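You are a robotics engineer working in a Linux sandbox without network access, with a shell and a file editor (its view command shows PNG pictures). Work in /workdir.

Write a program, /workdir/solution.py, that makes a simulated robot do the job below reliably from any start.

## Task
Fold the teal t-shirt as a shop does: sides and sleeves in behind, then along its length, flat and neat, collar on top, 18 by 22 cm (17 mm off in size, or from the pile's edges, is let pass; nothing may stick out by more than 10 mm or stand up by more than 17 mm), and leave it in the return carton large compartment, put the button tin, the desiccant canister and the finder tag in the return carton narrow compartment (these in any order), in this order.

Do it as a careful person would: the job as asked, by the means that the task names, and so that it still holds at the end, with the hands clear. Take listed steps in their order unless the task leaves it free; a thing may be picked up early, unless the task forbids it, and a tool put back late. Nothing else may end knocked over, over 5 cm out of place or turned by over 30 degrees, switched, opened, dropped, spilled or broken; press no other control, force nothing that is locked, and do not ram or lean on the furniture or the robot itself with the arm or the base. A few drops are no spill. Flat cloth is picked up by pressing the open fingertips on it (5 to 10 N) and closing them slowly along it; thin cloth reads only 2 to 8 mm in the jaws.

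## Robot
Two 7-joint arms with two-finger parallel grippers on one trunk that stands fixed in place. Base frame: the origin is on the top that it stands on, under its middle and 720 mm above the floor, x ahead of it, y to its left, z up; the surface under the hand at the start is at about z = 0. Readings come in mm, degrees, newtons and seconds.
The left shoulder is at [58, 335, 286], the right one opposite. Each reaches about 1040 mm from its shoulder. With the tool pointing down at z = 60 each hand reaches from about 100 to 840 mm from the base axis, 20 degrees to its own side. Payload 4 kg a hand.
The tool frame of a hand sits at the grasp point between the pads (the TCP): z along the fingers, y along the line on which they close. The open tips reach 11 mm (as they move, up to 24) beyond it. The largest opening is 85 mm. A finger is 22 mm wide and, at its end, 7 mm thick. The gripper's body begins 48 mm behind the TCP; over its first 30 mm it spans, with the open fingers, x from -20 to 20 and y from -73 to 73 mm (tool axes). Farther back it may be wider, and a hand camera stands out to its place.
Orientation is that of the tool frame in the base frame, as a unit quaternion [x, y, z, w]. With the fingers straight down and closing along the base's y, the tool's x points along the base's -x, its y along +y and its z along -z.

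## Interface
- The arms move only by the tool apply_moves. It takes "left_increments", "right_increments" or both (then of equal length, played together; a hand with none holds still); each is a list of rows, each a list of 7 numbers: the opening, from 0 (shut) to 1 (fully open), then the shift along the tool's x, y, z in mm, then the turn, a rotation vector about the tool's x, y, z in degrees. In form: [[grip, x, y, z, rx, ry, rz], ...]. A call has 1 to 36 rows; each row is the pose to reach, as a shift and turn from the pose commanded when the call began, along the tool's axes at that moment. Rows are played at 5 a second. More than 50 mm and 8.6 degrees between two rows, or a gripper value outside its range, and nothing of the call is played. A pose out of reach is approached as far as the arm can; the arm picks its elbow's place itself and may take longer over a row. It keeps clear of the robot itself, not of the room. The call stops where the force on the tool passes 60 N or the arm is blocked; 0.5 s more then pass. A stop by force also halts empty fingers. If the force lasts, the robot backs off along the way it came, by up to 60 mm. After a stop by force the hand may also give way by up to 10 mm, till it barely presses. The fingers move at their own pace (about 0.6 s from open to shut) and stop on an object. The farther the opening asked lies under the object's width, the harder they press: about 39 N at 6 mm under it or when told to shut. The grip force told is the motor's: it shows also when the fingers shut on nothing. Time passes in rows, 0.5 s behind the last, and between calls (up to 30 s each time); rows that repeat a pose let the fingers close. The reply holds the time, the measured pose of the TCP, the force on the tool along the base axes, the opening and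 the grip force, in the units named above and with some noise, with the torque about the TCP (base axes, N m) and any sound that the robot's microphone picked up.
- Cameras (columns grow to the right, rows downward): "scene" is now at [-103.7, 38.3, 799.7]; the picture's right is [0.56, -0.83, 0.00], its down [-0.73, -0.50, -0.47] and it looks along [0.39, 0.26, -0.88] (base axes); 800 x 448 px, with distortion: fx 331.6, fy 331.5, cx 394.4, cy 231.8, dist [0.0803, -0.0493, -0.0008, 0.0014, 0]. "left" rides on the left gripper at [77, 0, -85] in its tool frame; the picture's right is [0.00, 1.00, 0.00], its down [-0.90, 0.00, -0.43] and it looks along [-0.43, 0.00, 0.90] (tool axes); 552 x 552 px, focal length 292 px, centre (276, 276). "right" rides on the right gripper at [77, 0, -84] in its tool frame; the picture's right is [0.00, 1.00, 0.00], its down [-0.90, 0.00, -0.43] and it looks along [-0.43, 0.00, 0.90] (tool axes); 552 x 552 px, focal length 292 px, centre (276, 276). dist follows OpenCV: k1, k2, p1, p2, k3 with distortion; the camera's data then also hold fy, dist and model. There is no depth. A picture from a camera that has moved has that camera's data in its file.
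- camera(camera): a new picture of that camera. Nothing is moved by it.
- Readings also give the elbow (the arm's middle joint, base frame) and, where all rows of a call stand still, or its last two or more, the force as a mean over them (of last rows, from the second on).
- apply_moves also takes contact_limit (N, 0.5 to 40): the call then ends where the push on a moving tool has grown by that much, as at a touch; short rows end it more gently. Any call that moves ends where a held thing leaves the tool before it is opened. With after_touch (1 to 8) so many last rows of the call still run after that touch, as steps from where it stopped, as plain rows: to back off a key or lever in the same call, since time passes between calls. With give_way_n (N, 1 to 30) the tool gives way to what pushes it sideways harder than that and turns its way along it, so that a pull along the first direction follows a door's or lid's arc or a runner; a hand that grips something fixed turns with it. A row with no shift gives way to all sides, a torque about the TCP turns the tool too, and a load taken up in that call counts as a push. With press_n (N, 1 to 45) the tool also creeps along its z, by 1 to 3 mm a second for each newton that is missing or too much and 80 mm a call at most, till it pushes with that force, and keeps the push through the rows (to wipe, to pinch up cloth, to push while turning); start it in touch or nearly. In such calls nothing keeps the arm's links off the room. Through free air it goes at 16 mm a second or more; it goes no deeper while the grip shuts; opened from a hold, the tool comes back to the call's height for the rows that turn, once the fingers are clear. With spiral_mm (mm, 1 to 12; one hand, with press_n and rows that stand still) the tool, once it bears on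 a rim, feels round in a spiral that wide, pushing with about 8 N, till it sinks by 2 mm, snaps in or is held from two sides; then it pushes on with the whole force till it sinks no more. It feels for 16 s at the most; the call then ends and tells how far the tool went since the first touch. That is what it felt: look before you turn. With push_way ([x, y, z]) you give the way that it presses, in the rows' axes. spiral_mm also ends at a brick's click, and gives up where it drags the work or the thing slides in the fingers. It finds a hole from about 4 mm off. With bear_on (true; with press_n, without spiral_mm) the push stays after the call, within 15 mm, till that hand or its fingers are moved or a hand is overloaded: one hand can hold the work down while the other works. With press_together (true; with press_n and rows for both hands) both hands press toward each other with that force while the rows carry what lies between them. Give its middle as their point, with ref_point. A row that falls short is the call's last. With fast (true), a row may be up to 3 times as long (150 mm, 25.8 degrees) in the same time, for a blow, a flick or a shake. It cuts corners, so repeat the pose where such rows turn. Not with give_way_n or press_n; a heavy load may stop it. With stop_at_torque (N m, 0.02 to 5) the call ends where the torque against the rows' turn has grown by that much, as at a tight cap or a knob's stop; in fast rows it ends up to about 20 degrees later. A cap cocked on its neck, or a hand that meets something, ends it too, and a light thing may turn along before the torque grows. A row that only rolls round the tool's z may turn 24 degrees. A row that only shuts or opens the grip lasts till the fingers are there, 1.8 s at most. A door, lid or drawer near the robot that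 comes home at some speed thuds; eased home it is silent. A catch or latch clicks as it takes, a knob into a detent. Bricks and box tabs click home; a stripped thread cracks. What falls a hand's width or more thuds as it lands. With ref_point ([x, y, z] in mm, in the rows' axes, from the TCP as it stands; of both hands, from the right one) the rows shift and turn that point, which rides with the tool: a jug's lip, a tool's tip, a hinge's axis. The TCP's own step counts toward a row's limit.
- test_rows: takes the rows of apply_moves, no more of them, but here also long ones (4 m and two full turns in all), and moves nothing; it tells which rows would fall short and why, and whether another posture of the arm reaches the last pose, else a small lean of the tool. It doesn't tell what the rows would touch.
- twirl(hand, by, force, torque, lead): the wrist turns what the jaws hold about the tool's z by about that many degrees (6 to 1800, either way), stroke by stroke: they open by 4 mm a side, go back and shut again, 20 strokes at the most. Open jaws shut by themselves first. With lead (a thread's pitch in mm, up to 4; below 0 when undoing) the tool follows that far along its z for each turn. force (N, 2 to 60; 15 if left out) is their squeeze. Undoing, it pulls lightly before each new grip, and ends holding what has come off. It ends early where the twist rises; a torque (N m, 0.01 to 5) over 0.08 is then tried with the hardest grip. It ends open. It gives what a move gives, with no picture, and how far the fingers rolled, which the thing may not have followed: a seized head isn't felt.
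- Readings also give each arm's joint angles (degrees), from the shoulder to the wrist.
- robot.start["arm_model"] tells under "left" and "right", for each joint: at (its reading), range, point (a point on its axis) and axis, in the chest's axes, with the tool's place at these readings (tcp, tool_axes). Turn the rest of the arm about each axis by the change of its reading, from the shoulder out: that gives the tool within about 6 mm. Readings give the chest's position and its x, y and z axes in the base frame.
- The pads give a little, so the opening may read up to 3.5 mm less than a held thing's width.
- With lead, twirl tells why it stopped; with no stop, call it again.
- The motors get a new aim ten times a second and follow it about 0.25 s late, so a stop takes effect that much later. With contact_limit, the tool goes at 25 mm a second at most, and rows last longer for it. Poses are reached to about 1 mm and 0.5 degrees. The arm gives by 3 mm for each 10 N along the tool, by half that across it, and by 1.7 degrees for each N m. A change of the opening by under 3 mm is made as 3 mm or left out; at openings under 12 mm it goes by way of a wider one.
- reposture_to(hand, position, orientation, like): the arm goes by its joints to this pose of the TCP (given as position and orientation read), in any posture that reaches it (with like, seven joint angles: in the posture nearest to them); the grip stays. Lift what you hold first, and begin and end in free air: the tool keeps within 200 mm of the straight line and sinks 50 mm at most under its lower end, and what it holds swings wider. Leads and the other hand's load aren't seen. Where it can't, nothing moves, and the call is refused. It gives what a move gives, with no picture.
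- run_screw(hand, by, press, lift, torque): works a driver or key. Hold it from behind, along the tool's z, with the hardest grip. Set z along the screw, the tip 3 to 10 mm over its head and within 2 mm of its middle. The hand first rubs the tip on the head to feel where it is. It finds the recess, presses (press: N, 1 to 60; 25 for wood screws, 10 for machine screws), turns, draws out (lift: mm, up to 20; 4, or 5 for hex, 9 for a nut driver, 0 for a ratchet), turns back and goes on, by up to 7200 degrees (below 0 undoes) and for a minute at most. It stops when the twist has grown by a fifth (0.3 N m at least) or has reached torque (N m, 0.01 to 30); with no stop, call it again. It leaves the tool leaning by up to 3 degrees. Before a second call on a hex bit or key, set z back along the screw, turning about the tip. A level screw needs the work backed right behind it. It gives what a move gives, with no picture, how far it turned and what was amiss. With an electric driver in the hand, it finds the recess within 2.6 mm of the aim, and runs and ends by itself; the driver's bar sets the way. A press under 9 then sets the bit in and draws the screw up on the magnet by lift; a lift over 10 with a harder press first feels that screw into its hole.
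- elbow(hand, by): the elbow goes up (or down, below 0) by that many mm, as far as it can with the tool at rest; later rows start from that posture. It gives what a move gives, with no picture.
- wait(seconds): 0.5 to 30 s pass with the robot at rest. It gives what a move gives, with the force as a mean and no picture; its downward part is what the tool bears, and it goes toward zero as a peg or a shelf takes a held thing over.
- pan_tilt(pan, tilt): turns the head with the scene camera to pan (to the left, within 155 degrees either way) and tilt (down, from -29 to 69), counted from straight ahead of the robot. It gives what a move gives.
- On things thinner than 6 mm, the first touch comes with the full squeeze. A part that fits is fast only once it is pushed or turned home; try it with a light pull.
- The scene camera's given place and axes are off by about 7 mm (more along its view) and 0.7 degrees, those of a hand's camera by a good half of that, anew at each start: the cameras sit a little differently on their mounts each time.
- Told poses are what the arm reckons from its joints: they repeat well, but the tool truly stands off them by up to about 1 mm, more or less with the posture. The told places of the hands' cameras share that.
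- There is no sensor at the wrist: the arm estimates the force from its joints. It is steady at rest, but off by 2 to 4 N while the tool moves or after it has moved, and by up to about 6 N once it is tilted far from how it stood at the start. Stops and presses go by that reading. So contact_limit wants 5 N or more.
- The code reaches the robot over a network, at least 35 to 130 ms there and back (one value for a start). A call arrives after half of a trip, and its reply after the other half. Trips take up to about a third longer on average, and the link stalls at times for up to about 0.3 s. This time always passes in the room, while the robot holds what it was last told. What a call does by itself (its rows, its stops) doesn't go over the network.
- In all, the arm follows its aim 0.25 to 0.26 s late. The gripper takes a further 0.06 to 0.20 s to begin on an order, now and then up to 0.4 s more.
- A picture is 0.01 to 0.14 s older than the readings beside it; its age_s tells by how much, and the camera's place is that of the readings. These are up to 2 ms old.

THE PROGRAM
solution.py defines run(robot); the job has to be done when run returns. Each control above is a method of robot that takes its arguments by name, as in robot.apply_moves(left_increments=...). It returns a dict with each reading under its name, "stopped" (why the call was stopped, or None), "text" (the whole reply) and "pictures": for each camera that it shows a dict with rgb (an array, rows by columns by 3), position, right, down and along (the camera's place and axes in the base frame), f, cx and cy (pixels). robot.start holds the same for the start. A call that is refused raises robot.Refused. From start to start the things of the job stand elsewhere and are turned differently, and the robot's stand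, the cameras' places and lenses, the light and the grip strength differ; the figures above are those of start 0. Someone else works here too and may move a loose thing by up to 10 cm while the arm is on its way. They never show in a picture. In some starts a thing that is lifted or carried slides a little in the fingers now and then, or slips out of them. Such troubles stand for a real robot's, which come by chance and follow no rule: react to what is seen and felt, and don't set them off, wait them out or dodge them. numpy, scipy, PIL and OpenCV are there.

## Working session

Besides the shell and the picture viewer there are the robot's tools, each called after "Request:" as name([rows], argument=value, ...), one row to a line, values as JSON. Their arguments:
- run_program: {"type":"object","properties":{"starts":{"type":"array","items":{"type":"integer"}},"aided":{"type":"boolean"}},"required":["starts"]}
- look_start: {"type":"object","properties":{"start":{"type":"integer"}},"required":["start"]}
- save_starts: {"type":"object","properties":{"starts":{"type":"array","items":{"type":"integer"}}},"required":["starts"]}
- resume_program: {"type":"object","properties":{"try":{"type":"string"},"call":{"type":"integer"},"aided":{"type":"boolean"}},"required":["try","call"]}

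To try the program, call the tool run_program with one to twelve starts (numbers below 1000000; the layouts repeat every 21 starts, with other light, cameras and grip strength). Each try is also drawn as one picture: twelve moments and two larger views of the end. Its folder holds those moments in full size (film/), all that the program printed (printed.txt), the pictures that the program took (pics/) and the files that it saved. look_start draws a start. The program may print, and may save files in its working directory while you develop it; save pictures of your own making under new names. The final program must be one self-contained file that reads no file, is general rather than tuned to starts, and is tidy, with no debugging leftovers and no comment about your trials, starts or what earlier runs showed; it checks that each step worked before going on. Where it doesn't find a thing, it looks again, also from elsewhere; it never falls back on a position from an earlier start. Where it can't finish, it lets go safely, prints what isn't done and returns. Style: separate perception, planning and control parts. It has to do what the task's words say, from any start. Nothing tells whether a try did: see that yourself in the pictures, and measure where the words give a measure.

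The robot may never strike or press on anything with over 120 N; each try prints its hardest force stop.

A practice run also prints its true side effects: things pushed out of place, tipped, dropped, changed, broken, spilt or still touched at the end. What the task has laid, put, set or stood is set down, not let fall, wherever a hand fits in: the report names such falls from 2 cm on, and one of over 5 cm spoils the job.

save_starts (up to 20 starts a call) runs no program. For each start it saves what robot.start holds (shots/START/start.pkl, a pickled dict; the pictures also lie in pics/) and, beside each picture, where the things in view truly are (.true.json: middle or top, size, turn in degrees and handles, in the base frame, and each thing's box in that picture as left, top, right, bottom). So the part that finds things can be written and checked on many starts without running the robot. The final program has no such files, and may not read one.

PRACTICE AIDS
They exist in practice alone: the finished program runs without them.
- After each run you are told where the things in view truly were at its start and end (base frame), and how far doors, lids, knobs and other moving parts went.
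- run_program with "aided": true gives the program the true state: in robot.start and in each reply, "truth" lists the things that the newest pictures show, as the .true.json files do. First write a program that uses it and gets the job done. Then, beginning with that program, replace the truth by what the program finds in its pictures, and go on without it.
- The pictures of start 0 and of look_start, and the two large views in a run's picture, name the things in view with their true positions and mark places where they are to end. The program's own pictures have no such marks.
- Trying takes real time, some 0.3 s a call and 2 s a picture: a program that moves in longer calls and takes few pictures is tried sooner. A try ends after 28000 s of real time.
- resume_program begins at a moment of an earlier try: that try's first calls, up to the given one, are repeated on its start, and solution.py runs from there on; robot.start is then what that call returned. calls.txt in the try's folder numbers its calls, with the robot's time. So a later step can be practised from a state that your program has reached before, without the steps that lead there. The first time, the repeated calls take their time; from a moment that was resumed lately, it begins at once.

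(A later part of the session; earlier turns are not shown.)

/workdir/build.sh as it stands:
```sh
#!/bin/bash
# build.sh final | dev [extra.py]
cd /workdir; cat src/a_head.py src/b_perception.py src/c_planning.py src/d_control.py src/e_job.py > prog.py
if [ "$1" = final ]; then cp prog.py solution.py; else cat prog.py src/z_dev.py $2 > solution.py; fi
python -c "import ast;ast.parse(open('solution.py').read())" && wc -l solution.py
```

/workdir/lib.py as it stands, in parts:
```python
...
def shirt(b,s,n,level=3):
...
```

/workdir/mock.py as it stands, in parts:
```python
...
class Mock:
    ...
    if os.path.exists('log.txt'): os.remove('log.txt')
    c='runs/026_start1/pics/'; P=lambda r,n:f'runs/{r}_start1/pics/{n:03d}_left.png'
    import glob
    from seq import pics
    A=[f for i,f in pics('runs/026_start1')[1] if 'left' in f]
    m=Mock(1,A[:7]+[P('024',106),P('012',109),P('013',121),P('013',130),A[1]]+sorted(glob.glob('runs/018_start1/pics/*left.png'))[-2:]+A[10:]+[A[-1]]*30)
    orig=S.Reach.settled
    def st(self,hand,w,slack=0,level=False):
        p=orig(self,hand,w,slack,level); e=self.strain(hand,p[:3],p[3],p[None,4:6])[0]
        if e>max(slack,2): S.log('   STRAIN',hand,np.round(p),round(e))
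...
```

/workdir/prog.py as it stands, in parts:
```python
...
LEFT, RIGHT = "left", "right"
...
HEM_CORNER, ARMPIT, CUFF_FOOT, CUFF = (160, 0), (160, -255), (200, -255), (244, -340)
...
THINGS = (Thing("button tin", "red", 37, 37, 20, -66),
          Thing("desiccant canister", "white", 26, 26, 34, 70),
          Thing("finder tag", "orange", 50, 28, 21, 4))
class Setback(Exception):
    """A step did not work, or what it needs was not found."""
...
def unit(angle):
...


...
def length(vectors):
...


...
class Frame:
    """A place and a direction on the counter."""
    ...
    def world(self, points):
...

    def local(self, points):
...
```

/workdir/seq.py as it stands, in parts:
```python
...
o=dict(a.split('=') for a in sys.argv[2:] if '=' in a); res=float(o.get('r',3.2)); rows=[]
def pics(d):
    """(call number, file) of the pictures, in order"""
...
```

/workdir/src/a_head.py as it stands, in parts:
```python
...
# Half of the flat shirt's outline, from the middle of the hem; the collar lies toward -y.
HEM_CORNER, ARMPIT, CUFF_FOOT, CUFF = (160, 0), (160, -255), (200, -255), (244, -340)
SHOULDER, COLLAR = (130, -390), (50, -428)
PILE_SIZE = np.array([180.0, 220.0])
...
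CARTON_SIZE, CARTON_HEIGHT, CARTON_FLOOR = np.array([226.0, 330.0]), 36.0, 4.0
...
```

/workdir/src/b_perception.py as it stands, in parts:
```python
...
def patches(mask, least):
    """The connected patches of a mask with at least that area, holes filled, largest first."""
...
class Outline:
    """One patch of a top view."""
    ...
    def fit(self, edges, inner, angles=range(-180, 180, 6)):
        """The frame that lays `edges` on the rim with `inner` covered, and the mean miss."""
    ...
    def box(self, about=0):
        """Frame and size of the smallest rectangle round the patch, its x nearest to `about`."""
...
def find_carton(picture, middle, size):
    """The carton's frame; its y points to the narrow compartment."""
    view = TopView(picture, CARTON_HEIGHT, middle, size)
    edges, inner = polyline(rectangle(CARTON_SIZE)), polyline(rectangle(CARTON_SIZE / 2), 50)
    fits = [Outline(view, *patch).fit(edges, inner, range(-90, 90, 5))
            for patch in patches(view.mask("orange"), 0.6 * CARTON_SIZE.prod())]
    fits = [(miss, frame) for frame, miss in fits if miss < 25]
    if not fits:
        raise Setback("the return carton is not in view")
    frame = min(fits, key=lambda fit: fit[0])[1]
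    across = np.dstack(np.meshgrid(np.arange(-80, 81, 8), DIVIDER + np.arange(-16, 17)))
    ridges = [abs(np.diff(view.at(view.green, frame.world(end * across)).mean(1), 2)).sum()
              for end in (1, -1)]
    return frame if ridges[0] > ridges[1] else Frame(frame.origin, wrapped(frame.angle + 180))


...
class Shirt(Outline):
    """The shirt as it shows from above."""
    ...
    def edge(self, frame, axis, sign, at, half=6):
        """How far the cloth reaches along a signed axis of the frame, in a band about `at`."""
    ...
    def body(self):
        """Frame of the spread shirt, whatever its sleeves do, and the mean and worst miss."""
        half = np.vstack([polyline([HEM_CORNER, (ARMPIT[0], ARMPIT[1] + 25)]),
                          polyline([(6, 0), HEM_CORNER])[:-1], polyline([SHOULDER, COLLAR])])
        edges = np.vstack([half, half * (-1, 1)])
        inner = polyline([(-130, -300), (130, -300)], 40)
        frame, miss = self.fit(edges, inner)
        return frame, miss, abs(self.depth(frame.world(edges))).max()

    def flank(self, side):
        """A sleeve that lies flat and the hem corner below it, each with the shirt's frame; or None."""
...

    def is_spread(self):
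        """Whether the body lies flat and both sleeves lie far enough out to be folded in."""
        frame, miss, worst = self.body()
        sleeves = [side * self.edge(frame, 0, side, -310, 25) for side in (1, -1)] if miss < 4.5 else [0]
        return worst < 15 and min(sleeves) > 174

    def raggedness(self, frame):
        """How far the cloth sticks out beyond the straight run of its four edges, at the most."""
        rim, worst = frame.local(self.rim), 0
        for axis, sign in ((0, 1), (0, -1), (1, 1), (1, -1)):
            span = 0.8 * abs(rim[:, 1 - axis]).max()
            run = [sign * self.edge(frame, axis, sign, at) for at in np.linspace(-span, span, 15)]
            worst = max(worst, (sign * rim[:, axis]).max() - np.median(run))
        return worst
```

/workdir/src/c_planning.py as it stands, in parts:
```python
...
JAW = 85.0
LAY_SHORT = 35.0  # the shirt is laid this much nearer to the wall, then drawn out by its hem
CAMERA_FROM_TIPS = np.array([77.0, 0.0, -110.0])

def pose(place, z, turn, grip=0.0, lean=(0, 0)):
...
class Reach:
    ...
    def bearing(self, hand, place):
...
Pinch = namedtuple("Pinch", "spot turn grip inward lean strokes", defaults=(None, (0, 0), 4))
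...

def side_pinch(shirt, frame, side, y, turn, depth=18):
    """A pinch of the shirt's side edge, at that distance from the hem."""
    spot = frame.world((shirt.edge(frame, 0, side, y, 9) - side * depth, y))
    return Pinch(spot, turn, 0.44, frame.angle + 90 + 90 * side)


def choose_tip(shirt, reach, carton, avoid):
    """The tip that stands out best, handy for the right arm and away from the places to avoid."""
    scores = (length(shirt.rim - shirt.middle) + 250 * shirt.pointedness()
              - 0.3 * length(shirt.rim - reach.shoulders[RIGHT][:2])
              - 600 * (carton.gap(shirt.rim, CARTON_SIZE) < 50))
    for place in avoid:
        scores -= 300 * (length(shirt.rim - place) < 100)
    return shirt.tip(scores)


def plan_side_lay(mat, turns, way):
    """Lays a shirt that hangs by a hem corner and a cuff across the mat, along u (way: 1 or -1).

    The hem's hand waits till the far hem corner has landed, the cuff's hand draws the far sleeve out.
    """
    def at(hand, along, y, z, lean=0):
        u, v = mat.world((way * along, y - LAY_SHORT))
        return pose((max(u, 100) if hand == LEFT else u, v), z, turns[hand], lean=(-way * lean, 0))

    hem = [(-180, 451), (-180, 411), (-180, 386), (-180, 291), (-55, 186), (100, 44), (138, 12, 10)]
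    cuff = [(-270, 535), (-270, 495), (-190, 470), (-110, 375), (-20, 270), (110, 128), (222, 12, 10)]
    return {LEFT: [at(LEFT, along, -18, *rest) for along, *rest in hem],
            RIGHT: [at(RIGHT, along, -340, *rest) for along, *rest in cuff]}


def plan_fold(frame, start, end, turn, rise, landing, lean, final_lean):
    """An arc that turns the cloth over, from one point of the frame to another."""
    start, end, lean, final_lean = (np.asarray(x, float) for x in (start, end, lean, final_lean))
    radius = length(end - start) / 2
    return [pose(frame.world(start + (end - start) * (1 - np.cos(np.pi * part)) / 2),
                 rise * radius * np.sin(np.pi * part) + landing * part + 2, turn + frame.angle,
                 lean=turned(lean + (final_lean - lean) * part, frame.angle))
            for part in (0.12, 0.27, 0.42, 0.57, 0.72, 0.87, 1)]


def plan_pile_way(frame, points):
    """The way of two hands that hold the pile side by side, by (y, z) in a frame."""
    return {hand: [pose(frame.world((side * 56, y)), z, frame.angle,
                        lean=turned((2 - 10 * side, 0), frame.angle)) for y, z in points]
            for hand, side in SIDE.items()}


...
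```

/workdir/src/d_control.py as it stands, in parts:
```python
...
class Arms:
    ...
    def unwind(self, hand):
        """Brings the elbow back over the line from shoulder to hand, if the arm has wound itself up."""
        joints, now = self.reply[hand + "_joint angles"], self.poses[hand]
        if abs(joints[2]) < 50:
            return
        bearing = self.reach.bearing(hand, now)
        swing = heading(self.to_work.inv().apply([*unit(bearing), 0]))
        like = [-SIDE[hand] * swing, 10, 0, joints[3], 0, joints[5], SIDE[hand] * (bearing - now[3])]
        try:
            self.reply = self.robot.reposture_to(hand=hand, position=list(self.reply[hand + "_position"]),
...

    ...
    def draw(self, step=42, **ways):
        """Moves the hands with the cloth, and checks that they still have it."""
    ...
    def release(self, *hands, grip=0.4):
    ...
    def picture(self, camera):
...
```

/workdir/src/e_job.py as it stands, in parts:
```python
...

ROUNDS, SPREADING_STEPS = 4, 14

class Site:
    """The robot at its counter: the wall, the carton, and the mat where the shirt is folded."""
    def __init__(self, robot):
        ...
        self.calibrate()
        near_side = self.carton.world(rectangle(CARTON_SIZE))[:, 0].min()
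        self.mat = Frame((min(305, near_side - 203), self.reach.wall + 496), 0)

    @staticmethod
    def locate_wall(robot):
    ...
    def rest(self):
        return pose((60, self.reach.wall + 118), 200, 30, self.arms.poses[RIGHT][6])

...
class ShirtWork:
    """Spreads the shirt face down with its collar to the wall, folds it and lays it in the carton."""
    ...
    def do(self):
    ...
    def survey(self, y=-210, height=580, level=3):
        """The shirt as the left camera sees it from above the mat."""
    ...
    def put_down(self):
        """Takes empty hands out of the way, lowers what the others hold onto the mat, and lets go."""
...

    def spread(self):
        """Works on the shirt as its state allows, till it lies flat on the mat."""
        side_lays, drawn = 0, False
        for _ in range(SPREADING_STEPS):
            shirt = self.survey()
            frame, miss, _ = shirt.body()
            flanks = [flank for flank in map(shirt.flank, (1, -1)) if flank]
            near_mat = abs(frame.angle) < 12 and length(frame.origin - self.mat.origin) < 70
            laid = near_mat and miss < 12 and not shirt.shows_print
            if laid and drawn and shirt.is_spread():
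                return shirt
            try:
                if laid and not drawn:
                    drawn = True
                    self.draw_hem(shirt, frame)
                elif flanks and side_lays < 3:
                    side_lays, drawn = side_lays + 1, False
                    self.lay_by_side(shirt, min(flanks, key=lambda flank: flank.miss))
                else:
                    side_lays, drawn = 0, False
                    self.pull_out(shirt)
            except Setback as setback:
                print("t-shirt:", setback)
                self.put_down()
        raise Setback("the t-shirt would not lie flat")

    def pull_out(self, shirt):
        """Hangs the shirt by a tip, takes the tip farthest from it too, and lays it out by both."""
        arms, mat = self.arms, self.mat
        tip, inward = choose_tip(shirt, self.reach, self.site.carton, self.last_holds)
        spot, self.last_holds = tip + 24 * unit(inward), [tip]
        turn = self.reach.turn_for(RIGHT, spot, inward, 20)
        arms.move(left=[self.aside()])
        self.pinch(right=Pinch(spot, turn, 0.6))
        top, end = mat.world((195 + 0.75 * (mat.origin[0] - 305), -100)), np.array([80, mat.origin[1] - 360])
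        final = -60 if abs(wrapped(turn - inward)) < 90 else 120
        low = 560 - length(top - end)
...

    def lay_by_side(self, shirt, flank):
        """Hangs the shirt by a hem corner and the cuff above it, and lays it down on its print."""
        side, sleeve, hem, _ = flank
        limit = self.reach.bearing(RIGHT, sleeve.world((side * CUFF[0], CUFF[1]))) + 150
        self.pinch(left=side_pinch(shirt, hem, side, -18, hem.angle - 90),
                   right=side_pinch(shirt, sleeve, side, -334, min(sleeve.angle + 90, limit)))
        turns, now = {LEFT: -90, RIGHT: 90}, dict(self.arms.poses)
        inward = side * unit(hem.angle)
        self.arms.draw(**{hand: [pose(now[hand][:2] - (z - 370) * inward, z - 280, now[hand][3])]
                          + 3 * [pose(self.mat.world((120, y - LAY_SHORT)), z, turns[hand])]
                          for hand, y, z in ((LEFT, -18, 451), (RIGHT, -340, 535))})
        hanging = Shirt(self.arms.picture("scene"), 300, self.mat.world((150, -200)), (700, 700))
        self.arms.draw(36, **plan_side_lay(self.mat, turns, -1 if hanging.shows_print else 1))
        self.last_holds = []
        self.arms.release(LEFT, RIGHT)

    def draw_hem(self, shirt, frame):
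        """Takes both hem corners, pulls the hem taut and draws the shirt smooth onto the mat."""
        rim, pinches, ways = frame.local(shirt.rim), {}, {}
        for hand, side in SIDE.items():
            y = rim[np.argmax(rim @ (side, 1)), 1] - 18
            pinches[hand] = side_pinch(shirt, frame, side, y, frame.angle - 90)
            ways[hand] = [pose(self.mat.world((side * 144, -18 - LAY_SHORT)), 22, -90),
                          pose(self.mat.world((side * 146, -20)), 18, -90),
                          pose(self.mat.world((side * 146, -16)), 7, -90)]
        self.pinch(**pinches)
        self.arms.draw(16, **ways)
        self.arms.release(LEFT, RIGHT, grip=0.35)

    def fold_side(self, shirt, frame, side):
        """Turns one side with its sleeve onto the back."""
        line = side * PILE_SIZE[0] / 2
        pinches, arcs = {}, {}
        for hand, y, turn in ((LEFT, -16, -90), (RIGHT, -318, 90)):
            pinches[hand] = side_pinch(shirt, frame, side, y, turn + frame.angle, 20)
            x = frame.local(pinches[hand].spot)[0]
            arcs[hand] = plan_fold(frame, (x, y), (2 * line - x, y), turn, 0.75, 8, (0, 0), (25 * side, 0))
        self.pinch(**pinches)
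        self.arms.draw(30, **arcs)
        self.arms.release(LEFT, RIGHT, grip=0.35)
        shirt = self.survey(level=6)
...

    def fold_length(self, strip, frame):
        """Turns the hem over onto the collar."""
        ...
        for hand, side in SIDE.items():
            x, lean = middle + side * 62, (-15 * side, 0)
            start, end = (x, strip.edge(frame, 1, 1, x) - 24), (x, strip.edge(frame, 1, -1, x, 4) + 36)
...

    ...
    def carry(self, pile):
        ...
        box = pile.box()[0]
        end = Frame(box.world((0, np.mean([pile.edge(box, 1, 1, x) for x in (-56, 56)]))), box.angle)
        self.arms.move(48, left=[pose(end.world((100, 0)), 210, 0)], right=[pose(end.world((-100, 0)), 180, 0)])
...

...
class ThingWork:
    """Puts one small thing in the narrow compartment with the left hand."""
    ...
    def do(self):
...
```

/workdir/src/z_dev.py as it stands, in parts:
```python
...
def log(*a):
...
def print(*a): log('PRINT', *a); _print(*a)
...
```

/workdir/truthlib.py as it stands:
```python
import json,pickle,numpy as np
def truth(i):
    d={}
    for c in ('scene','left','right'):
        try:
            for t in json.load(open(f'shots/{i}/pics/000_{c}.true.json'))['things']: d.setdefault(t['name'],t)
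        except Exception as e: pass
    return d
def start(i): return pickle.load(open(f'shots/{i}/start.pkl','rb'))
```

```bash
cd /workdir; sed -n '/^4[0-9] /p' runs/027_start10/joints.txt; sed -n '/^4[0-9] /p' runs/027_start11/joints.txt | head -6; grep -h "left the tool" runs/027_start*/log.txt | cut -c1-60 | head -20;  sed -n '/\[27\] left/,/\[38\] left/p' runs/027_start13/log.txt | cut -c1-200 | head -8; cat runs/027_start0/printed.txt | cut -c1-250; python - <<'E'
import truthlib as T
s=T.start(0); print({k:v for k,v in s['arm_model']['right'].items() if k in('range','at')})
E
```

```text
40 pinch Lq[-148,-36,-139,140,-60,24,111]e[318,-58,623] Rq[95,47,22,95,-24,42,-112]e[12,-40,570]
41 approach Lq[-148,-36,-139,140,-60,24,111]e[318,-58,623] Rq[80,41,-5,96,5,43,-138]e[38,-123,604]
42 pinch Lq[-148,-36,-139,140,-60,24,111]e[318,-58,623] Rq[80,46,-4,97,5,38,-138]e[57,-106,581]
43 pinch Lq[-148,-36,-139,140,-60,24,111]e[318,-58,623] Rq[79,47,-4,93,5,40,-136]e[66,-110,575]
44 draw Lq[-158,-37,-134,139,-54,33,114]e[363,-52,619] Rq[83,43,-6,101,7,36,-137]e[38,-106,596]
45 release Lq[-140,-23,-114,133,-28,48,90]e[276,19,670] Rq[82,33,-7,97,5,50,-135]e[-3,-143,638]
46 look Lq[-99,13,-144,88,7,93,0]e[313,272,697] Rq[-36,16,-89,122,20,58,5]e[-185,-385,692]
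47 release Lq[-100,10,-143,68,6,107,3]e[301,255,701] Rq[-36,16,-89,122,20,58,5]e[-185,-385,692]
48 put_down Lq[-88,18,-73,84,17,91,-29]e[362,286,687] Rq[-36,16,-89,122,20,58,5]e[-185,-385,692]
49 release Lq[-88,18,-73,84,17,91,-29]e[360,286,687] Rq[-54,16,-112,109,18,77,6]e[-223,-385,691]
40 pinch Lq[8,32,6,137,-4,13,47]e[413,15,643] Rq[95,43,19,105,-22,35,-109]e[0,-59,592]
41 pinch Lq[11,31,5,140,-5,12,45]e[402,14,646] Rq[93,44,19,102,-22,37,-108]e[9,-61,588]
42 draw Lq[-2,30,2,140,-4,14,52]e[432,52,651] Rq[99,43,19,103,-21,37,-112]e[-16,-47,592]
43 release Lq[3,12,7,134,-2,38,50]e[337,129,698] Rq[102,33,24,99,-16,50,-116]e[-59,-84,636]
44 look Lq[19,-8,-14,82,-4,96,11]e[254,247,702] Rq[40,-1,8,124,0,56,43]e[-199,-281,707]
46 approach Lq[7,13,1,129,10,48,32]e[339,121,696] Rq[44,62,-5,35,5,74,88]e[180,-286,485]
[97 1637 t=234.4] draw<carry 11 L[368,-204,84] t-0 l[-8,0] w
PRINT t-shirt: stopped in row 4 (right hand): the held thing
[41 1019 t=100.1] draw<draw_hem 8 L[453,31,6] t-90 l[-6,0] w
PRINT t-shirt: stopped in row 8 (right hand): the held thing
     [27] left k [[377,-62,25],[472,-16,2],[461,-305,11],[170,-123,8]] neck [240,-269,2] top 54.0 open 0.5
[28 740 t=68.1] approach<pinch 11 L[477,-12,119] t-102 l[0,0] w37.2 F[0,0,1] | R[475,-303,120] t72 l[0,0] w37.6 F[-1,-2,0] 
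[29 750 t=69.7] pinch<pinch 5 L[478,-12,2] t-102 l[0,0] w38.0 F[-1,0,12] | R[476,-303,1] t72 l[0,0] w37.6 F[-1,-2,3] 
[30 775 t=71.1] pinch<pinch 4 L[461,-9,2] t-102 l[0,0] w1.2 F[3,1,10] | R[457,-297,1] t72 l[0,0] w2.4 F[0,1,3] 
[31 840 t=75.3] draw<lay_by_side 18 L[426,-2,450] t-89 l[0,0] w0.8 F[-1,-1,0] | R[430,-324,535] t91 l[30,1] w2.4 F[-3,-1,2] 
     [32] scene k [[437,-294,15],[496,-279,176],[432,-333,533],[393,-363,50]] neck [475,-310,277] top 542.0 open 0.12
[33 969 t=84.6] draw<lay_by_side 36 L[437,-1,18] t-89 l[-8,0] w0.8 F[0,0,0] | R[511,-322,37] t91 l[3,0] w2.4 F[0,0,3] 
[34 984 t=85.5] draw<lay_by_side 1 L[444,-2,11] t-89 l[-10,0] w0.8 F[0,0,1] | R[534,-322,15] t91 l[3,0] w2.4 F[1,-2,3] 
pile 215x235 rag 16
t-shirt: stopped in row 4 (right hand): the held thing left the tool; the commanded pose is now the measured one
the t-shirt did not come out right
{'at': [49.24, 23.83, 0.78, 76.94, -0.33, 79.19, 131.53], 'range': [[-175.0, 175.0], [-126.0, 126.0], [-175.0, 175.0], [2.0, 145.0], [-175.0, 175.0], [-117.0, 117.0], [-175.0, 175.0]]}
```

```bash
cd /workdir; cp -r src src_027; python - <<'E'
import re
def sub(f,a,b):
    s=open(f).read(); assert a in s,(f,a); open(f,'w').write(s.replace(a,b,1))
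sub('src/a_head.py','''HEM_CORNER, ARMPIT, CUFF_FOOT, CUFF = (160, 0), (160, -255), (200, -255), (244, -340)
SHOULDER, COLLAR = (130, -390), (50, -428)''','''HEM_CORNER, ARMPIT, CUFF_FOOT, CUFF = (162, 0), (165, -259), (203, -256), (255, -338)
SHOULDER, COLLAR, SHIRT_AREA = (144, -398), (54, -440), 155000''')
sub('src/b_perception.py','''    fits = [Outline(view, *patch).fit(edges, inner, range(-90, 90, 5))
            for patch in patches(view.mask("orange"), 0.6 * CARTON_SIZE.prod())]''','''    cardboard = view.mask("orange")
    filled = ndimage.binary_closing(cardboard | view.mask("teal"), iterations=3)
    fits = [Outline(view, mask, rim).fit(edges, inner, range(-90, 90, 5))
            for whole in (cardboard, filled) for mask, rim in patches(whole, 0.6 * CARTON_SIZE.prod())
            if cardboard[mask].sum() > 0.12 * CARTON_SIZE.prod()]''')
E
./build.sh dev x1.py; cat > t8.py <<'E'
import sys,time
from lib import *
for b in sys.argv[1].split(','):
  for d in sorted(glob.glob(f'runs/{b}_*'),key=lambda d:int(d.split('start')[-1])):
    s=d.split('start')[-1]; L,P=pics(d); o=[]
    for i,f in P:
        pv=' '.join(l for l in L[max(i-4,0):i] if l.startswith('['))
        if 'survey' not in pv[pv.rfind('look<'):]: continue
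        n=L[i].split()[0][1:-1]
        if int(n)<20: continue
        S,k=shirt(b,s,n)
        if len(S.points)<85000: continue
        fr,m,w=S.body(); fl=[S.flank(x) for x in (1,-1)]
        o.append(f"{n}:A{len(S.points)/1000:.0f} m{m:.1f} a{fr.angle:.0f} "+'/'.join(f'{x.miss:.1f}' if x else '-' for x in fl))
    print(s,' | '.join(o))
E
python t8.py 027
```

```text
1122 solution.py
0 27:A96 m28.7 a-98 1.7/- | 38:A142 m7.9 a-4 1.2/- | 45:A148 m5.7 a1 1.2/- | 58:A136 m10.5 a0 1.5/2.9 | 66:A142 m7.2 a2 1.5/- | 73:A110 m24.6 a3 -/2.6 | 80:A86 m37.2 a3 -/-
2 27:A88 m30.7 a-99 1.9/- | 37:A134 m13.7 a-5 1.1/- | 47:A140 m10.4 a-2 1.1/- | 57:A137 m13.1 a-5 1.3/2.6 | 64:A142 m9.5 a1 1.2/3.4 | 75:A137 m11.5 a-4 1.6/2.6
5 27:A87 m41.1 a19 1.7/- | 37:A128 m18.4 a162 2.2/- | 48:A128 m18.1 a165 2.1/- | 55:A135 m15.6 a167 2.1/3.0 | 65:A132 m11.4 a-2 1.8/3.0 | 73:A140 m8.0 a1 1.9/2.7 | 82:A108 m24.0 a3 -/2.8
6 27:A90 m37.2 a22 2.0/- | 38:A125 m27.9 a74 2.6/3.3 | 48:A129 m25.2 a72 2.2/2.3 | 57:A112 m24.2 a-74 -/2.6 | 76:A86 m30.9 a-98 1.5/- | 86:A117 m20.6 a3 2.6/-
7 30:A90 m42.2 a24 2.2/- | 41:A125 m22.1 a72 1.4/- | 51:A134 m12.1 a1 1.0/- | 58:A141 m29.2 a76 1.3/- | 69:A129 m21.5 a77 1.5/3.1
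8 26:A91 m38.4 a20 2.4/- | 36:A139 m10.3 a-1 1.4/- | 44:A145 m6.7 a1 1.2/- | 54:A132 m12.8 a-2 1.4/3.2 | 61:A138 m9.2 a2 1.2/3.1 | 73:A131 m13.6 a-1 2.1/3.3
9 27:A90 m30.7 a-100 2.1/- | 37:A135 m12.4 a-4 1.2/2.6 | 44:A139 m10.6 a-2 1.2/- | 55:A127 m23.5 a70 1.3/2.5 | 65:A127 m16.7 a-3 1.4/-
10 27:A90 m36.5 a23 1.6/- | 37:A140 m11.9 a-5 1.4/2.3
11 27:A87 m31.2 a-97 2.4/- | 38:A133 m13.2 a-1 1.4/1.8 | 45:A140 m8.8 a1 1.2/3.2 | 52:A108 m25.0 a3 -/3.2
12 27:A85 m32.9 a-99 2.7/- | 37:A133 m13.3 a-0 1.7/- | 44:A141 m8.5 a1 1.4/- | 51:A108 m26.6 a3 -/-
13 54:A93 m29.3 a-95 1.4/- | 64:A146 m4.7 a1 2.0/2.2 | 71:A155 m1.8 a2 1.5/1.5 | 78:A119 m13.3 a175 -/1.7 | 86:A86 m69.7 a91 -/-
16 27:A95 m31.1 a128 2.3/- | 38:A140 m9.0 a-1 2.3/2.7 | 48:A147 m5.3 a2 1.3/- | 58:A114 m23.0 a3 -/2.4
```

```bash
cd /workdir; python - <<'E'
def sub(f,a,b):
    s=open(f).read(); assert a in s,(f,a); open(f,'w').write(s.replace(a,b,1))
sub('src/b_perception.py','''        """Frame of the spread shirt, whatever its sleeves do, and the mean and worst miss."""''','''        """Frame of the shirt as it lies with its collar to the wall, and the mean and worst miss."""''')
sub('src/b_perception.py','frame, miss = self.fit(edges, inner)\n','frame, miss = self.fit(edges, inner, range(-12, 13, 4))\n')
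E
./build.sh dev x1.py; sed -i 's/ a{fr.angle:.0f} / w{w:.0f} a{fr.angle:.0f} /' t8.py; python t8.py 027,026 | cut -c1-260
```

```text
1122 solution.py
0 27:A96 m34.9 w124 a23 1.7/- | 38:A142 m7.9 w22 a-4 1.2/- | 45:A148 m5.7 w20 a1 1.2/- | 58:A136 m10.5 w46 a0 1.5/2.9 | 66:A142 m7.2 w26 a2 1.5/- | 73:A110 m24.6 w48 a3 -/2.6 | 80:A86 m37.2 w67 a3 -/-
2 27:A88 m38.3 w135 a21 1.9/- | 37:A134 m13.7 w39 a-5 1.1/- | 47:A140 m10.4 w30 a-2 1.1/- | 57:A137 m13.1 w35 a-4 1.3/2.6 | 64:A142 m9.5 w28 a2 1.2/3.4 | 75:A137 m11.5 w31 a-4 1.6/2.6
5 27:A87 m41.1 w143 a19 1.7/- | 37:A128 m14.5 w58 a-3 2.2/- | 48:A128 m14.4 w63 a1 2.1/- | 55:A135 m10.6 w37 a-1 2.1/3.0 | 65:A132 m11.3 w51 a-2 1.8/3.0 | 73:A140 m8.0 w27 a1 1.9/2.7 | 82:A108 m24.0 w47 a3 -/2.8
6 27:A90 m37.2 w124 a22 2.0/- | 38:A125 m17.0 w52 a-3 2.6/3.3 | 48:A129 m15.6 w58 a-4 2.2/2.3 | 57:A112 m26.0 w91 a-8 -/2.6 | 76:A86 m44.5 w154 a21 1.5/- | 86:A117 m20.6 w79 a3 2.6/-
7 30:A90 m42.1 w134 a26 2.2/- | 41:A125 m15.6 w64 a-1 1.4/- | 51:A134 m12.1 w38 a1 1.0/- | 58:A141 m8.4 w26 a1 1.3/- | 69:A129 m13.0 w63 a0 1.5/3.1
8 26:A91 m38.4 w130 a21 2.4/- | 36:A139 m10.3 w33 a-1 1.4/- | 44:A145 m6.7 w24 a1 1.2/- | 54:A132 m12.8 w49 a-2 1.4/3.2 | 61:A138 m9.2 w30 a2 1.2/3.1 | 73:A131 m13.6 w53 a-1 2.1/3.3
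9 27:A90 m39.4 w136 a21 2.1/- | 37:A135 m12.5 w39 a-4 1.2/2.6 | 44:A139 m10.6 w36 a-2 1.2/- | 55:A127 m16.6 w60 a-3 1.3/2.5 | 65:A127 m16.7 w61 a-2 1.4/-
10 27:A90 m36.5 w131 a22 1.6/- | 37:A140 m11.9 w37 a-5 1.4/2.3
11 27:A87 m40.1 w133 a21 2.4/- | 38:A133 m13.2 w48 a-1 1.4/1.8 | 45:A140 m8.8 w23 a1 1.2/3.2 | 52:A108 m25.0 w53 a3 -/3.2
12 27:A85 m43.1 w143 a20 2.7/- | 37:A133 m13.3 w38 a-0 1.7/- | 44:A141 m8.5 w21 a1 1.4/- | 51:A108 m26.6 w59 a3 -/-
13 54:A93 m41.3 w121 a29 1.4/- | 64:A146 m4.7 w18 a1 2.0/2.2 | 71:A155 m1.8 w8 a2 1.5/1.5 | 78:A119 m19.8 w45 a4 -/1.7 | 86:A86 m38.9 w69 a3 -/-
16 27:A95 m35.9 w125 a26 2.3/- | 38:A140 m9.0 w26 a-1 2.3/2.7 | 48:A147 m5.3 w20 a2 1.3/- | 58:A114 m23.0 w48 a3 -/2.4
0 42:A85 m45.6 w152 a25 2.2/- | 51:A119 m23.8 w53 a-4 -/- | 59:A120 m15.6 w45 a4 2.6/- | 67:A127 m9.5 w40 a1 -/-
1 26:A91 m39.8 w135 a19 2.4/- | 35:A136 m12.3 w43 a1 1.6/2.1 | 41:A134 m13.3 w45 a2 1.5/2.0 | 49:A123 m13.6 w45 a2 -/- | 58:A130 m13.5 w34 a-5 1.4/-
2 26:A88 m41.0 w162 a2 -/- | 35:A104 m28.1 w89 a-30 -/- | 51:A98 m44.8 w152 a11 -/-
3 26:A96 m39.1 w158 a8 -/- | 58:A85 m54.7 w176 a-13 -/- | 90:A98 m32.4 w129 a8 -/-
4 26:A94 m37.6 w155 a17 -/- | 42:A88 m48.7 w181 a6 -/2.9 | 58:A105 m29.0 w121 a12 -/- | 67:A117 m27.5 w80 a-17 -/- | 83:A90 m50.1 w182 a9 -/1.3
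7 26:A86 m41.9 w147 a18 2.1/-
14 26:A97 m35.3 w147 a4 -/- | 58:A104 m29.9 w129 a7 -/- | 67:A114 m23.8 w79 a-4 -/-
15 26:A90 m37.7 w130 a19 2.2/- | 35:A137 m12.1 w43 a-2 2.2/2.4 | 43:A126 m10.5 w38 a1 -/- | 51:A135 m7.1 w21 a-0 -/- | 60:A121 m20.1 w74 a0 -/-
17 26:A87 m44.2 w165 a5 -/- | 58:A90 m44.8 w117 a-9 -/1.2 | 90:A86 m45.8 w142 a31 1.9/-
18 
19 26:A91 m37.5 w130 a16 2.0/- | 35:A137 m11.7 w42 a-1 1.3/- | 41:A137 m12.0 w46 a0 1.1/-
20 58:A122 m20.8 w67 a-7 -/- | 74:A91 m48.0 w174 a3 -/1.6 | 90:A101 m30.2 w120 a10 -/-
```

```bash
cd /workdir; python - <<'E'
import re
def sub(f,a,b):
    s=open(f).read(); assert a in s,(f,a); open(f,'w').write(s.replace(a,b,1))
def between(f,a,b,new):
    s=open(f).read(); i=s.index(a); j=s.index(b,i); open(f,'w').write(s[:i]+new+s[j:])
B,C,D,E='src/b_perception.py','src/c_planning.py','src/d_control.py','src/e_job.py'
between(B,'    def is_spread(self):','    def raggedness','''    def is_flat(self):
        """Whether the whole shirt shows, with no pleat and nothing tucked under."""
        frame, miss, worst = self.body()
        span = np.ptp(frame.local(self.rim)[:, 0])
        return miss < 3.2 and worst < 14 and span > 2 * CUFF[0] - 35

''')
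sub(C,'''LAY_SHORT = 35.0  # the shirt is laid this much nearer to the wall, then drawn out by its hem
''','''PINCH_DEPTH = 18.0
''')
between(C,'def side_pinch(','def choose_tip','''def side_pinch(shirt, frame, side, y, turn):
    """A pinch of the shirt's side edge, at that distance from the hem."""
    spot = frame.world((shirt.edge(frame, 0, side, y, 9) - side * PINCH_DEPTH, y))
    return Pinch(spot, turn + frame.angle, 0.44, frame.angle + 90 + 90 * side)


def plan_holds(shirt, frame, edge):
    """For each hand a pinch on an edge of the shirt, and its place in the flat shirt's frame.

    The edge is "hem", "shoulders", or a side: 1 toward the carton, -1 toward the robot.
    """
    def hem_corner(side, turn):
        y = rim[np.argmax(rim @ (side, 1)), 1] - PINCH_DEPTH
        return side_pinch(shirt, frame, side, y, turn), (side * (HEM_CORNER[0] - 15), -PINCH_DEPTH)

    def cuff(side):
        y = rim[np.argmax(rim @ (side, -0.2)), 1] + 6
        return side_pinch(shirt, frame, side, y, 90), (side * (CUFF[0] - 17), CUFF[1] + 6)

    def shoulder(side):
        x, inward = side * (SHOULDER[0] - 15), frame.angle + 90 + 20 * side
        spot = frame.world((x, shirt.edge(frame, 1, -1, x, 3) + PINCH_DEPTH + 4))
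        return Pinch(spot, inward - 90, 0.46, inward), (x + side * 6, SHOULDER[1] + 12)

    rim = frame.local(shirt.rim)
    if edge == "hem":
        return {LEFT: hem_corner(1, -90), RIGHT: hem_corner(-1, 90)}
    if edge == "shoulders":
        return {LEFT: shoulder(1), RIGHT: shoulder(-1)}
    return {LEFT: hem_corner(edge, -90), RIGHT: cuff(edge)}


''')
between(C,'def plan_side_lay(','def plan_fold','''def plan_side_lay(mat, turns, way, beyond):
    """Lays a shirt that hangs by a hem corner and a cuff across the mat, along u (way: 1 or -1).

    The hands trail the far side over the counter as it lands, so that nothing stays tucked under,
    and end that far beyond the mat.
    """
    def at(hand, y, along, z, lean=0):
        u, v = mat.world((way * along, y - 10))
        return pose((max(u, 100) if hand == LEFT else u, v), z, turns[hand], lean=(-way * lean, 0))

    hem = [(-195, 451), (-195, 411), (-195, 386), (-170, 305), (-80, 275), (20, 180),
           (85 + beyond, 60), (144 + beyond, 12, 10)]
    cuff = [(-270, 540), (-270, 500), (-200, 475), (-120, 400), (-30, 320), (70, 215),
            (165 + beyond, 70), (234 + beyond, 12, 10)]
    return {LEFT: [at(LEFT, -PINCH_DEPTH, *point) for point in hem],
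            RIGHT: [at(RIGHT, CUFF[1], *point) for point in cuff]}


''')
sub(D,'if abs(joints[2]) < 50:','if abs(joints[2]) < 35:')
sub(E,'''        self.mat = Frame((min(305, near_side - 203), self.reach.wall + 496), 0)
''','''        self.mat = Frame((min(305, near_side - 203), self.reach.wall + 496), 0)
        self.room = min(near_side - self.mat.origin[0] - 178, 50)  # between the mat and the carton
''')
sub(E,'pose((60, self.reach.wall + 118), 200, 30,','pose((60, self.reach.wall + 135), 200, 40,')
between(E,'    def spread(self):','    def pull_out','''    def spread(self):
        """Works on the shirt as its state allows, till it lies flat on the mat."""
        side_lays, draws = 0, self.plan_draws(1)
        for _ in range(SPREADING_STEPS):
            shirt = self.survey()
            frame, miss, _ = shirt.body()
            flanks = [flank for flank in map(shirt.flank, (1, -1)) if flank]
            offset = self.mat.local(frame.origin)
            laid = (miss < 19 and abs(frame.angle) < 12 and length(offset) < 110
                    and len(shirt.points) > 0.76 * SHIRT_AREA and not shirt.shows_print)
            if laid and length(offset) < 25 and shirt.is_flat():
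                return shirt
            try:
                if laid and draws:
                    self.draw_out(shirt, frame, *draws.pop(0))
                elif flanks and side_lays < 2:
                    side_lays += 1
                    draws = self.plan_draws(self.lay_by_side(shirt, min(flanks, key=lambda flank: flank.miss)))
                else:
                    side_lays = 0
                    self.pull_out(shirt)
            except Setback as setback:
                print("t-shirt:", setback)
                self.put_down()
        raise Setback("the t-shirt would not lie flat")

    def plan_draws(self, way):
        """The edges by which a shirt laid along `way` is drawn round the mat, and where to."""
        beyond = way * self.beyond(way)
        circuit = [("shoulders", (beyond, -42)), (-way, (0, -42)), ("hem", (0, 0))]
        return circuit + [(way, (beyond, 0))] + circuit

    def beyond(self, way):
        return self.site.room if way > 0 else np.clip(self.mat.origin[0] - 255, 0, 50)

''')
between(E,'    def lay_by_side(','    def fold_length','''    def lay_by_side(self, shirt, flank):
        """Hangs the shirt by a hem corner and the cuff above it, and lays it down on its print."""
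        side, sleeve, hem, _ = flank
        limit = self.reach.bearing(RIGHT, sleeve.world((side * CUFF[0], CUFF[1]))) + 150
        self.pinch(left=side_pinch(shirt, hem, side, -PINCH_DEPTH, -90),
                   right=side_pinch(shirt, sleeve, side, CUFF[1] + 4, min(90, limit - sleeve.angle)))
        turns, now = {LEFT: -90, RIGHT: 90}, dict(self.arms.poses)
        inward = side * unit(hem.angle)
        self.arms.draw(**{hand: [pose(now[hand][:2] - (z - 370) * inward, z - 280, now[hand][3])]
                          + 3 * [pose(self.mat.world((120, y - 10)), z, turns[hand])]
                          for hand, y, z in ((LEFT, -PINCH_DEPTH, 451), (RIGHT, CUFF[1], 540))})
        hanging = Shirt(self.arms.picture("scene"), 300, self.mat.world((150, -200)), (700, 700))
        way = -1 if hanging.shows_print else 1
        self.arms.draw(36, **plan_side_lay(self.mat, turns, way, self.beyond(way)))
        self.last_holds = []
        self.arms.release(LEFT, RIGHT)
        return way

    def draw_out(self, shirt, frame, edge, offset):
        """Takes an edge with both hands, and draws the shirt smooth over the counter by it."""
        holds, goal = plan_holds(shirt, frame, edge), Frame(self.mat.world(offset), 0)
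        self.pinch(**{hand: pinch for hand, (pinch, _) in holds.items()})
        ways = {}
        for hand, (pinch, place) in holds.items():
            start, end, turn = self.arms.poses[hand][:2], goal.world(place), pinch.turn - frame.angle
            ways[hand] = [pose(start + part * (end - start), z, turn)
                          for part, z in ((0.25, 20), (0.9, 16), (1, 7))]
        self.arms.draw(16, **ways)
        self.arms.release(LEFT, RIGHT, grip=0.35)

    def fold_side(self, shirt, frame, side):
        """Turns one side with its sleeve onto the back."""
        pinches, arcs = {}, {}
        for hand, y, turn, line in ((LEFT, -16, -90, 82), (RIGHT, CUFF[1] + 14, 90, 77)):
            pinches[hand] = side_pinch(shirt, frame, side, y, turn)
            x = frame.local(pinches[hand].spot)[0]
            arcs[hand] = plan_fold(frame, (x, y), (2 * side * line - x, y), turn, 0.75, 8, (0, 0), (25 * side, 0))
        self.pinch(**pinches)
        self.arms.draw(30, **arcs)
        self.arms.release(LEFT, RIGHT, grip=0.35)
        shirt = self.survey(level=6)
        edges = np.array([side * shirt.edge(frame, 0, side, y, 40) for y in (-40, -130, -220, -310)])
        print("t-shirt: side folded at", edges.round())
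        if abs(edges - 87).max() > 15:
            raise Setback("the side fold is off its line")
        return shirt

''')
sub(E,'x, lean = middle + side * 62,','x, lean = middle + side * 57,')
sub(C,'frame.world((side * 56, y))','frame.world((side * 54, y))')
sub(E,'for x in (-56, 56)','for x in (-54, 54)')
sub(E,'ROUNDS, SPREADING_STEPS = 4, 14','ROUNDS, SPREADING_STEPS = 4, 30')
E
cat > x1.py <<'E'
SPREADING_STEPS = 10
def _cp(pile):
    frame, size = pile.box(); print(f"pile {size[0]:.0f}x{size[1]:.0f} rag {pile.raggedness(frame):.0f}")
ShirtWork.check_pile = staticmethod(_cp)
_body = Shirt.body
def _b(s):
    f, m, w = r = _body(s)
    if not hasattr(s, 'logged'): s.logged = 1; log('BODY', f.origin.round(), round(f.angle, 1), 'miss', round(m,1), 'worst', round(w), 'area', len(s.points)//1000, 'span', round(np.ptp(f.local(s.rim)[:, 0])))
    return r
Shirt.body = _b
_flat = Shirt.is_flat
_n = [0]
def _f(s):
    _n[0] += 1; return _flat(s) or (_n[0] > 1 and s.body()[1] < 6)
Shirt.is_flat = _f
def dev(robot):
    global ROUNDS
    site = Site(robot); log('SITE wall', site.reach.wall, 'carton', site.carton.origin.round(1), round(site.carton.angle,1), 'err', site.arms.camera_error.round(1), 'frame', site.arms.to_work.as_rotvec(degrees=True)[2].round(1))
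    ROUNDS = 1
    try: ShirtWork(site).do()
    except Setback as e: print(e); return
    ROUNDS = 3
    for thing in THINGS:
        try: ThingWork(site, thing).do()
        except Setback as e: print(e)
E
./build.sh dev x1.py
python - <<'E'
s=open('mock.py').read()
i=s.index("    c='runs/026"); j=s.index("    orig=S.Reach")
s=s[:i]+'''    import glob
    from seq import pics
    def G(b,st):
        L,P=pics(f'runs/{b}_start{st}'); return {int(L[i].split()[0][1:-1]):f for i,f in P if 'left' in f}
    A,B=G('027',11),G('027',13); K=sorted(A); print(K,sorted(B))
    m=Mock(11,[A[k] for k in K if k<=27]+[A[38],A[38],A[38],A[38],A[38],B[71],B[78],B[86],B[95]]+[A[k] for k in K if k>67]+[A[K[-1]]]*30)
'''+s[j:]
open('mock.py','w').write(s)
E
python mock.py; grep -v "^     " log.txt | cut -c1-170 | sed -n '20,100p' | sed 's/ F\[0,0,0\]//g'
```

```text
1169 solution.py
[4, 7, 9, 11, 19, 27, 38, 45, 52, 59, 67, 69, 79, 83, 85, 87, 89, 98, 100, 102, 104, 113, 115, 117, 119, 128] [4, 7, 9, 11, 19, 27, 38, 46, 54, 64, 71, 78, 86, 95, 97, 107, 111, 113, 115, 117, 126, 128, 130, 132, 141, 143, 145, 147, 156]
t-shirt: side folded at [94. 96. 97. 98.]
t-shirt: side folded at [94. 94. 93. 93.]
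pile 208x222 rag 7
pile 215x229 rag 8
5.446841478347778
[15 1 t=27.1] draw<pull_out 26 L[635,116,360] t-0 l[0,0] w2.0 | R[500,-54,560] t-63 l[42,15] w2.0 
   NOTE 
[16 1 t=31.4] draw<pull_out 18 L[575,56,380] t-90 l[0,0] w2.0 | R[80,-314,66] t-60 l[0,0] w2.0 
   NOTE 
[17 1 t=33.1] pull_out<spread 5 L[410,-57,358] t-90 l[0,-10] w2.0 | R[80,-314,66] t-60 l[0,0] w2.0 
   NOTE 
[19 1 t=35.2] pinch<pull_out 7 L[430,-132,120] t-55 l[0,0] w37.4 | R[80,-314,66] t-60 l[0,0] w2.0 
   NOTE 
[20 1 t=36.9] pinch<pull_out 5 L[430,-132,0] t-55 l[0,0] w37.4 | R[80,-314,66] t-60 l[0,0] w2.0 
   NOTE 
[21 1 t=38.4] pinch<pull_out 4 L[414,-143,0] t-55 l[0,0] w2.0 | R[80,-314,66] t-60 l[0,0] w2.0 
   NOTE 
[22 1 t=41.9] draw<pull_out 14 L[537,-365,350] t-55 l[3,-9] w2.0 | R[133,-350,350] t-60 l[0,-6] w2.0 
   NOTE 
[23 1 t=45.2] draw<pull_out 13 L[457,-19,11] t-55 l[0,0] w2.0 | R[73,-144,20] t-60 l[0,0] w2.0 
   NOTE 
[24 1 t=46.9] release<pull_out 5 L[457,-19,106] t-55 l[0,0] w34.0 | R[73,-144,115] t-60 l[0,0] w34.0 
   NOTE 
[25 1 t=50.2] look<survey 13 L[305,-107,458] t-90 l[0,-10] w2.0 | R[60,-315,200] t40 l[0,0] w34.0 
   NOTE 
BODY [235. -80.] 20.6 miss 40.5 worst 137 area 87 span 446
[27 1 t=52.9] pinch<lay_by_side 10 L[463,-34,120] t-108 l[0,0] w37.4 | R[411,-362,121] t57 l[-3,-3] w37.4 
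   NOTE 
[28 1 t=54.6] pinch<lay_by_side 5 L[463,-34,0] t-108 l[0,0] w37.4 | R[411,-362,1] t57 l[-3,-3] w37.4 
   NOTE 
[29 1 t=56.1] pinch<lay_by_side 4 L[446,-28,0] t-108 l[0,0] w2.0 | R[395,-352,1] t57 l[-3,-3] w2.0 
   NOTE 
[30 1 t=60.6] draw<lay_by_side 19 L[425,18,451] t-90 l[0,0] w2.0 | R[425,-302,540] t90 l[30,0] w2.0 
   NOTE 
   STRAIN right [  35. -302.  540.   90.   12.    3.    0.] 12
[32 1 t=68.5] draw<lay_by_side 36 L[440,18,60] t-90 l[-3,0] w2.0 | R[520,-302,70] t90 l[3,0] w2.0 
   NOTE 
[33 1 t=69.8] draw<lay_by_side 3 L[499,18,12] t-90 l[-10,0] w2.0 | R[589,-302,12] t90 l[12,-3] w2.0 
   NOTE 
[34 1 t=71.7] release<lay_by_side 6 L[499,18,107] t-90 l[-10,0] w34.0 | R[589,-302,107] t90 l[15,-3] w34.0 
   NOTE 
[35 1 t=74.8] look<survey 12 L[305,-107,458] t-90 l[0,-10] w2.0 | R[60,-315,200] t40 l[0,0] w34.0 
   NOTE 
BODY [305.  21.] -1.7 miss 13.2 worst 48 area 133 span 470
[37 2 t=78.5] pinch<draw_out 15 L[429,-375,124] t18 l[-18,-6] w39.1 | R[158,-341,120] t-22 l[0,0] w39.1 
   NOTE 
[38 2 t=80.2] pinch<draw_out 5 L[429,-375,4] t18 l[-18,-6] w39.1 | R[158,-341,0] t-22 l[0,0] w39.1 
   NOTE 
[39 2 t=81.7] pinch<draw_out 4 L[423,-356,4] t18 l[-18,-6] w2.0 | R[166,-323,0] t-22 l[0,0] w2.0 
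   NOTE 
[40 2 t=84.0] draw<draw_out 8 L[490,-382,7] t20 l[0,-12] w2.0 | R[220,-382,7] t-20 l[0,-12] w2.0 
   NOTE 
[41 2 t=85.7] release<draw_out 5 L[490,-382,102] t20 l[0,-12] w29.749999999999996 | R[220,-382,102] t-20 l[0,-12] w29.749999999999996 
   NOTE 
[42 2 t=89.2] look<survey 14 L[305,-107,458] t-90 l[0,-10] w2.0 | R[60,-315,200] t40 l[0,0] w29.749999999999996 
   NOTE 
BODY [305.  21.] -1.7 miss 13.2 worst 48 area 133 span 470
[44 2 t=91.9] pinch<draw_out 10 L[171,2,122] t-92 l[0,12] w37.4 | R[65,-272,125] t88 l[0,-24] w37.4 
   NOTE 
[45 2 t=93.6] pinch<draw_out 5 L[171,2,2] t-92 l[0,12] w37.4 | R[65,-272,5] t88 l[0,-24] w37.4 
   NOTE 
[46 2 t=95.1] pinch<draw_out 4 L[189,2,2] t-92 l[0,12] w2.0 | R[84,-273,4] t88 l[0,-24] w2.0 
   NOTE 
[47 2 t=97.4] draw<draw_out 8 L[158,-14,7] t-90 l[0,6] w2.0 | R[67,-328,7] t90 l[-6,0] w2.0 
   NOTE 
[48 2 t=99.1] release<draw_out 5 L[158,-14,102] t-90 l[0,6] w29.749999999999996 | R[67,-328,102] t90 l[-6,0] w29.749999999999996 
   NOTE 
[49 2 t=101.6] look<survey 9 L[305,-107,458] t-90 l[0,-10] w2.0 | R[60,-315,200] t40 l[0,0] w29.749999999999996 
   NOTE 
BODY [305.  21.] -1.7 miss 13.2 worst 48 area 133 span 470
[51 2 t=104.3] pinch<draw_out 10 L[457,-5,121] t-92 l[0,3] w37.4 | R[171,2,120] t88 l[0,0] w37.4 
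   NOTE 
[52 2 t=106.0] pinch<draw_out 5 L[457,-5,1] t-92 l[0,3] w37.4 | R[171,2,0] t88 l[0,0] w37.4 
   NOTE 
[53 2 t=107.5] pinch<draw_out 4 L[439,-5,1] t-92 l[0,3] w2.0 | R[189,2,0] t88 l[0,0] w2.0 
   NOTE 
[54 2 t=109.2] draw<draw_out 5 L[452,28,7] t-90 l[-3,3] w2.0 | R[158,28,7] t90 l[0,0] w2.0 
   NOTE 
[55 2 t=110.9] release<draw_out 5 L[452,28,102] t-90 l[-3,3] w29.749999999999996 | R[158,28,102] t90 l[0,0] w29.749999999999996 
   NOTE 
[56 2 t=113.4] look<survey 9 L[305,-107,458] t-90 l[0,-10] w2.0 | R[60,-315,200] t40 l[0,0] w29.749999999999996 
   NOTE 
BODY [305.  21.] -1.7 miss 13.2 worst 48 area 133 span 470
[58 2 t=116.5] pinch<draw_out 12 L[457,-5,121] t-92 l[0,3] w37.4 | R[536,-323,120] t88 l[6,-3] w37.4 
   NOTE 
[59 2 t=118.2] pinch<draw_out 5 L[457,-5,1] t-92 l[0,3] w37.4 | R[536,-323,0] t88 l[3,0] w37.4 
```

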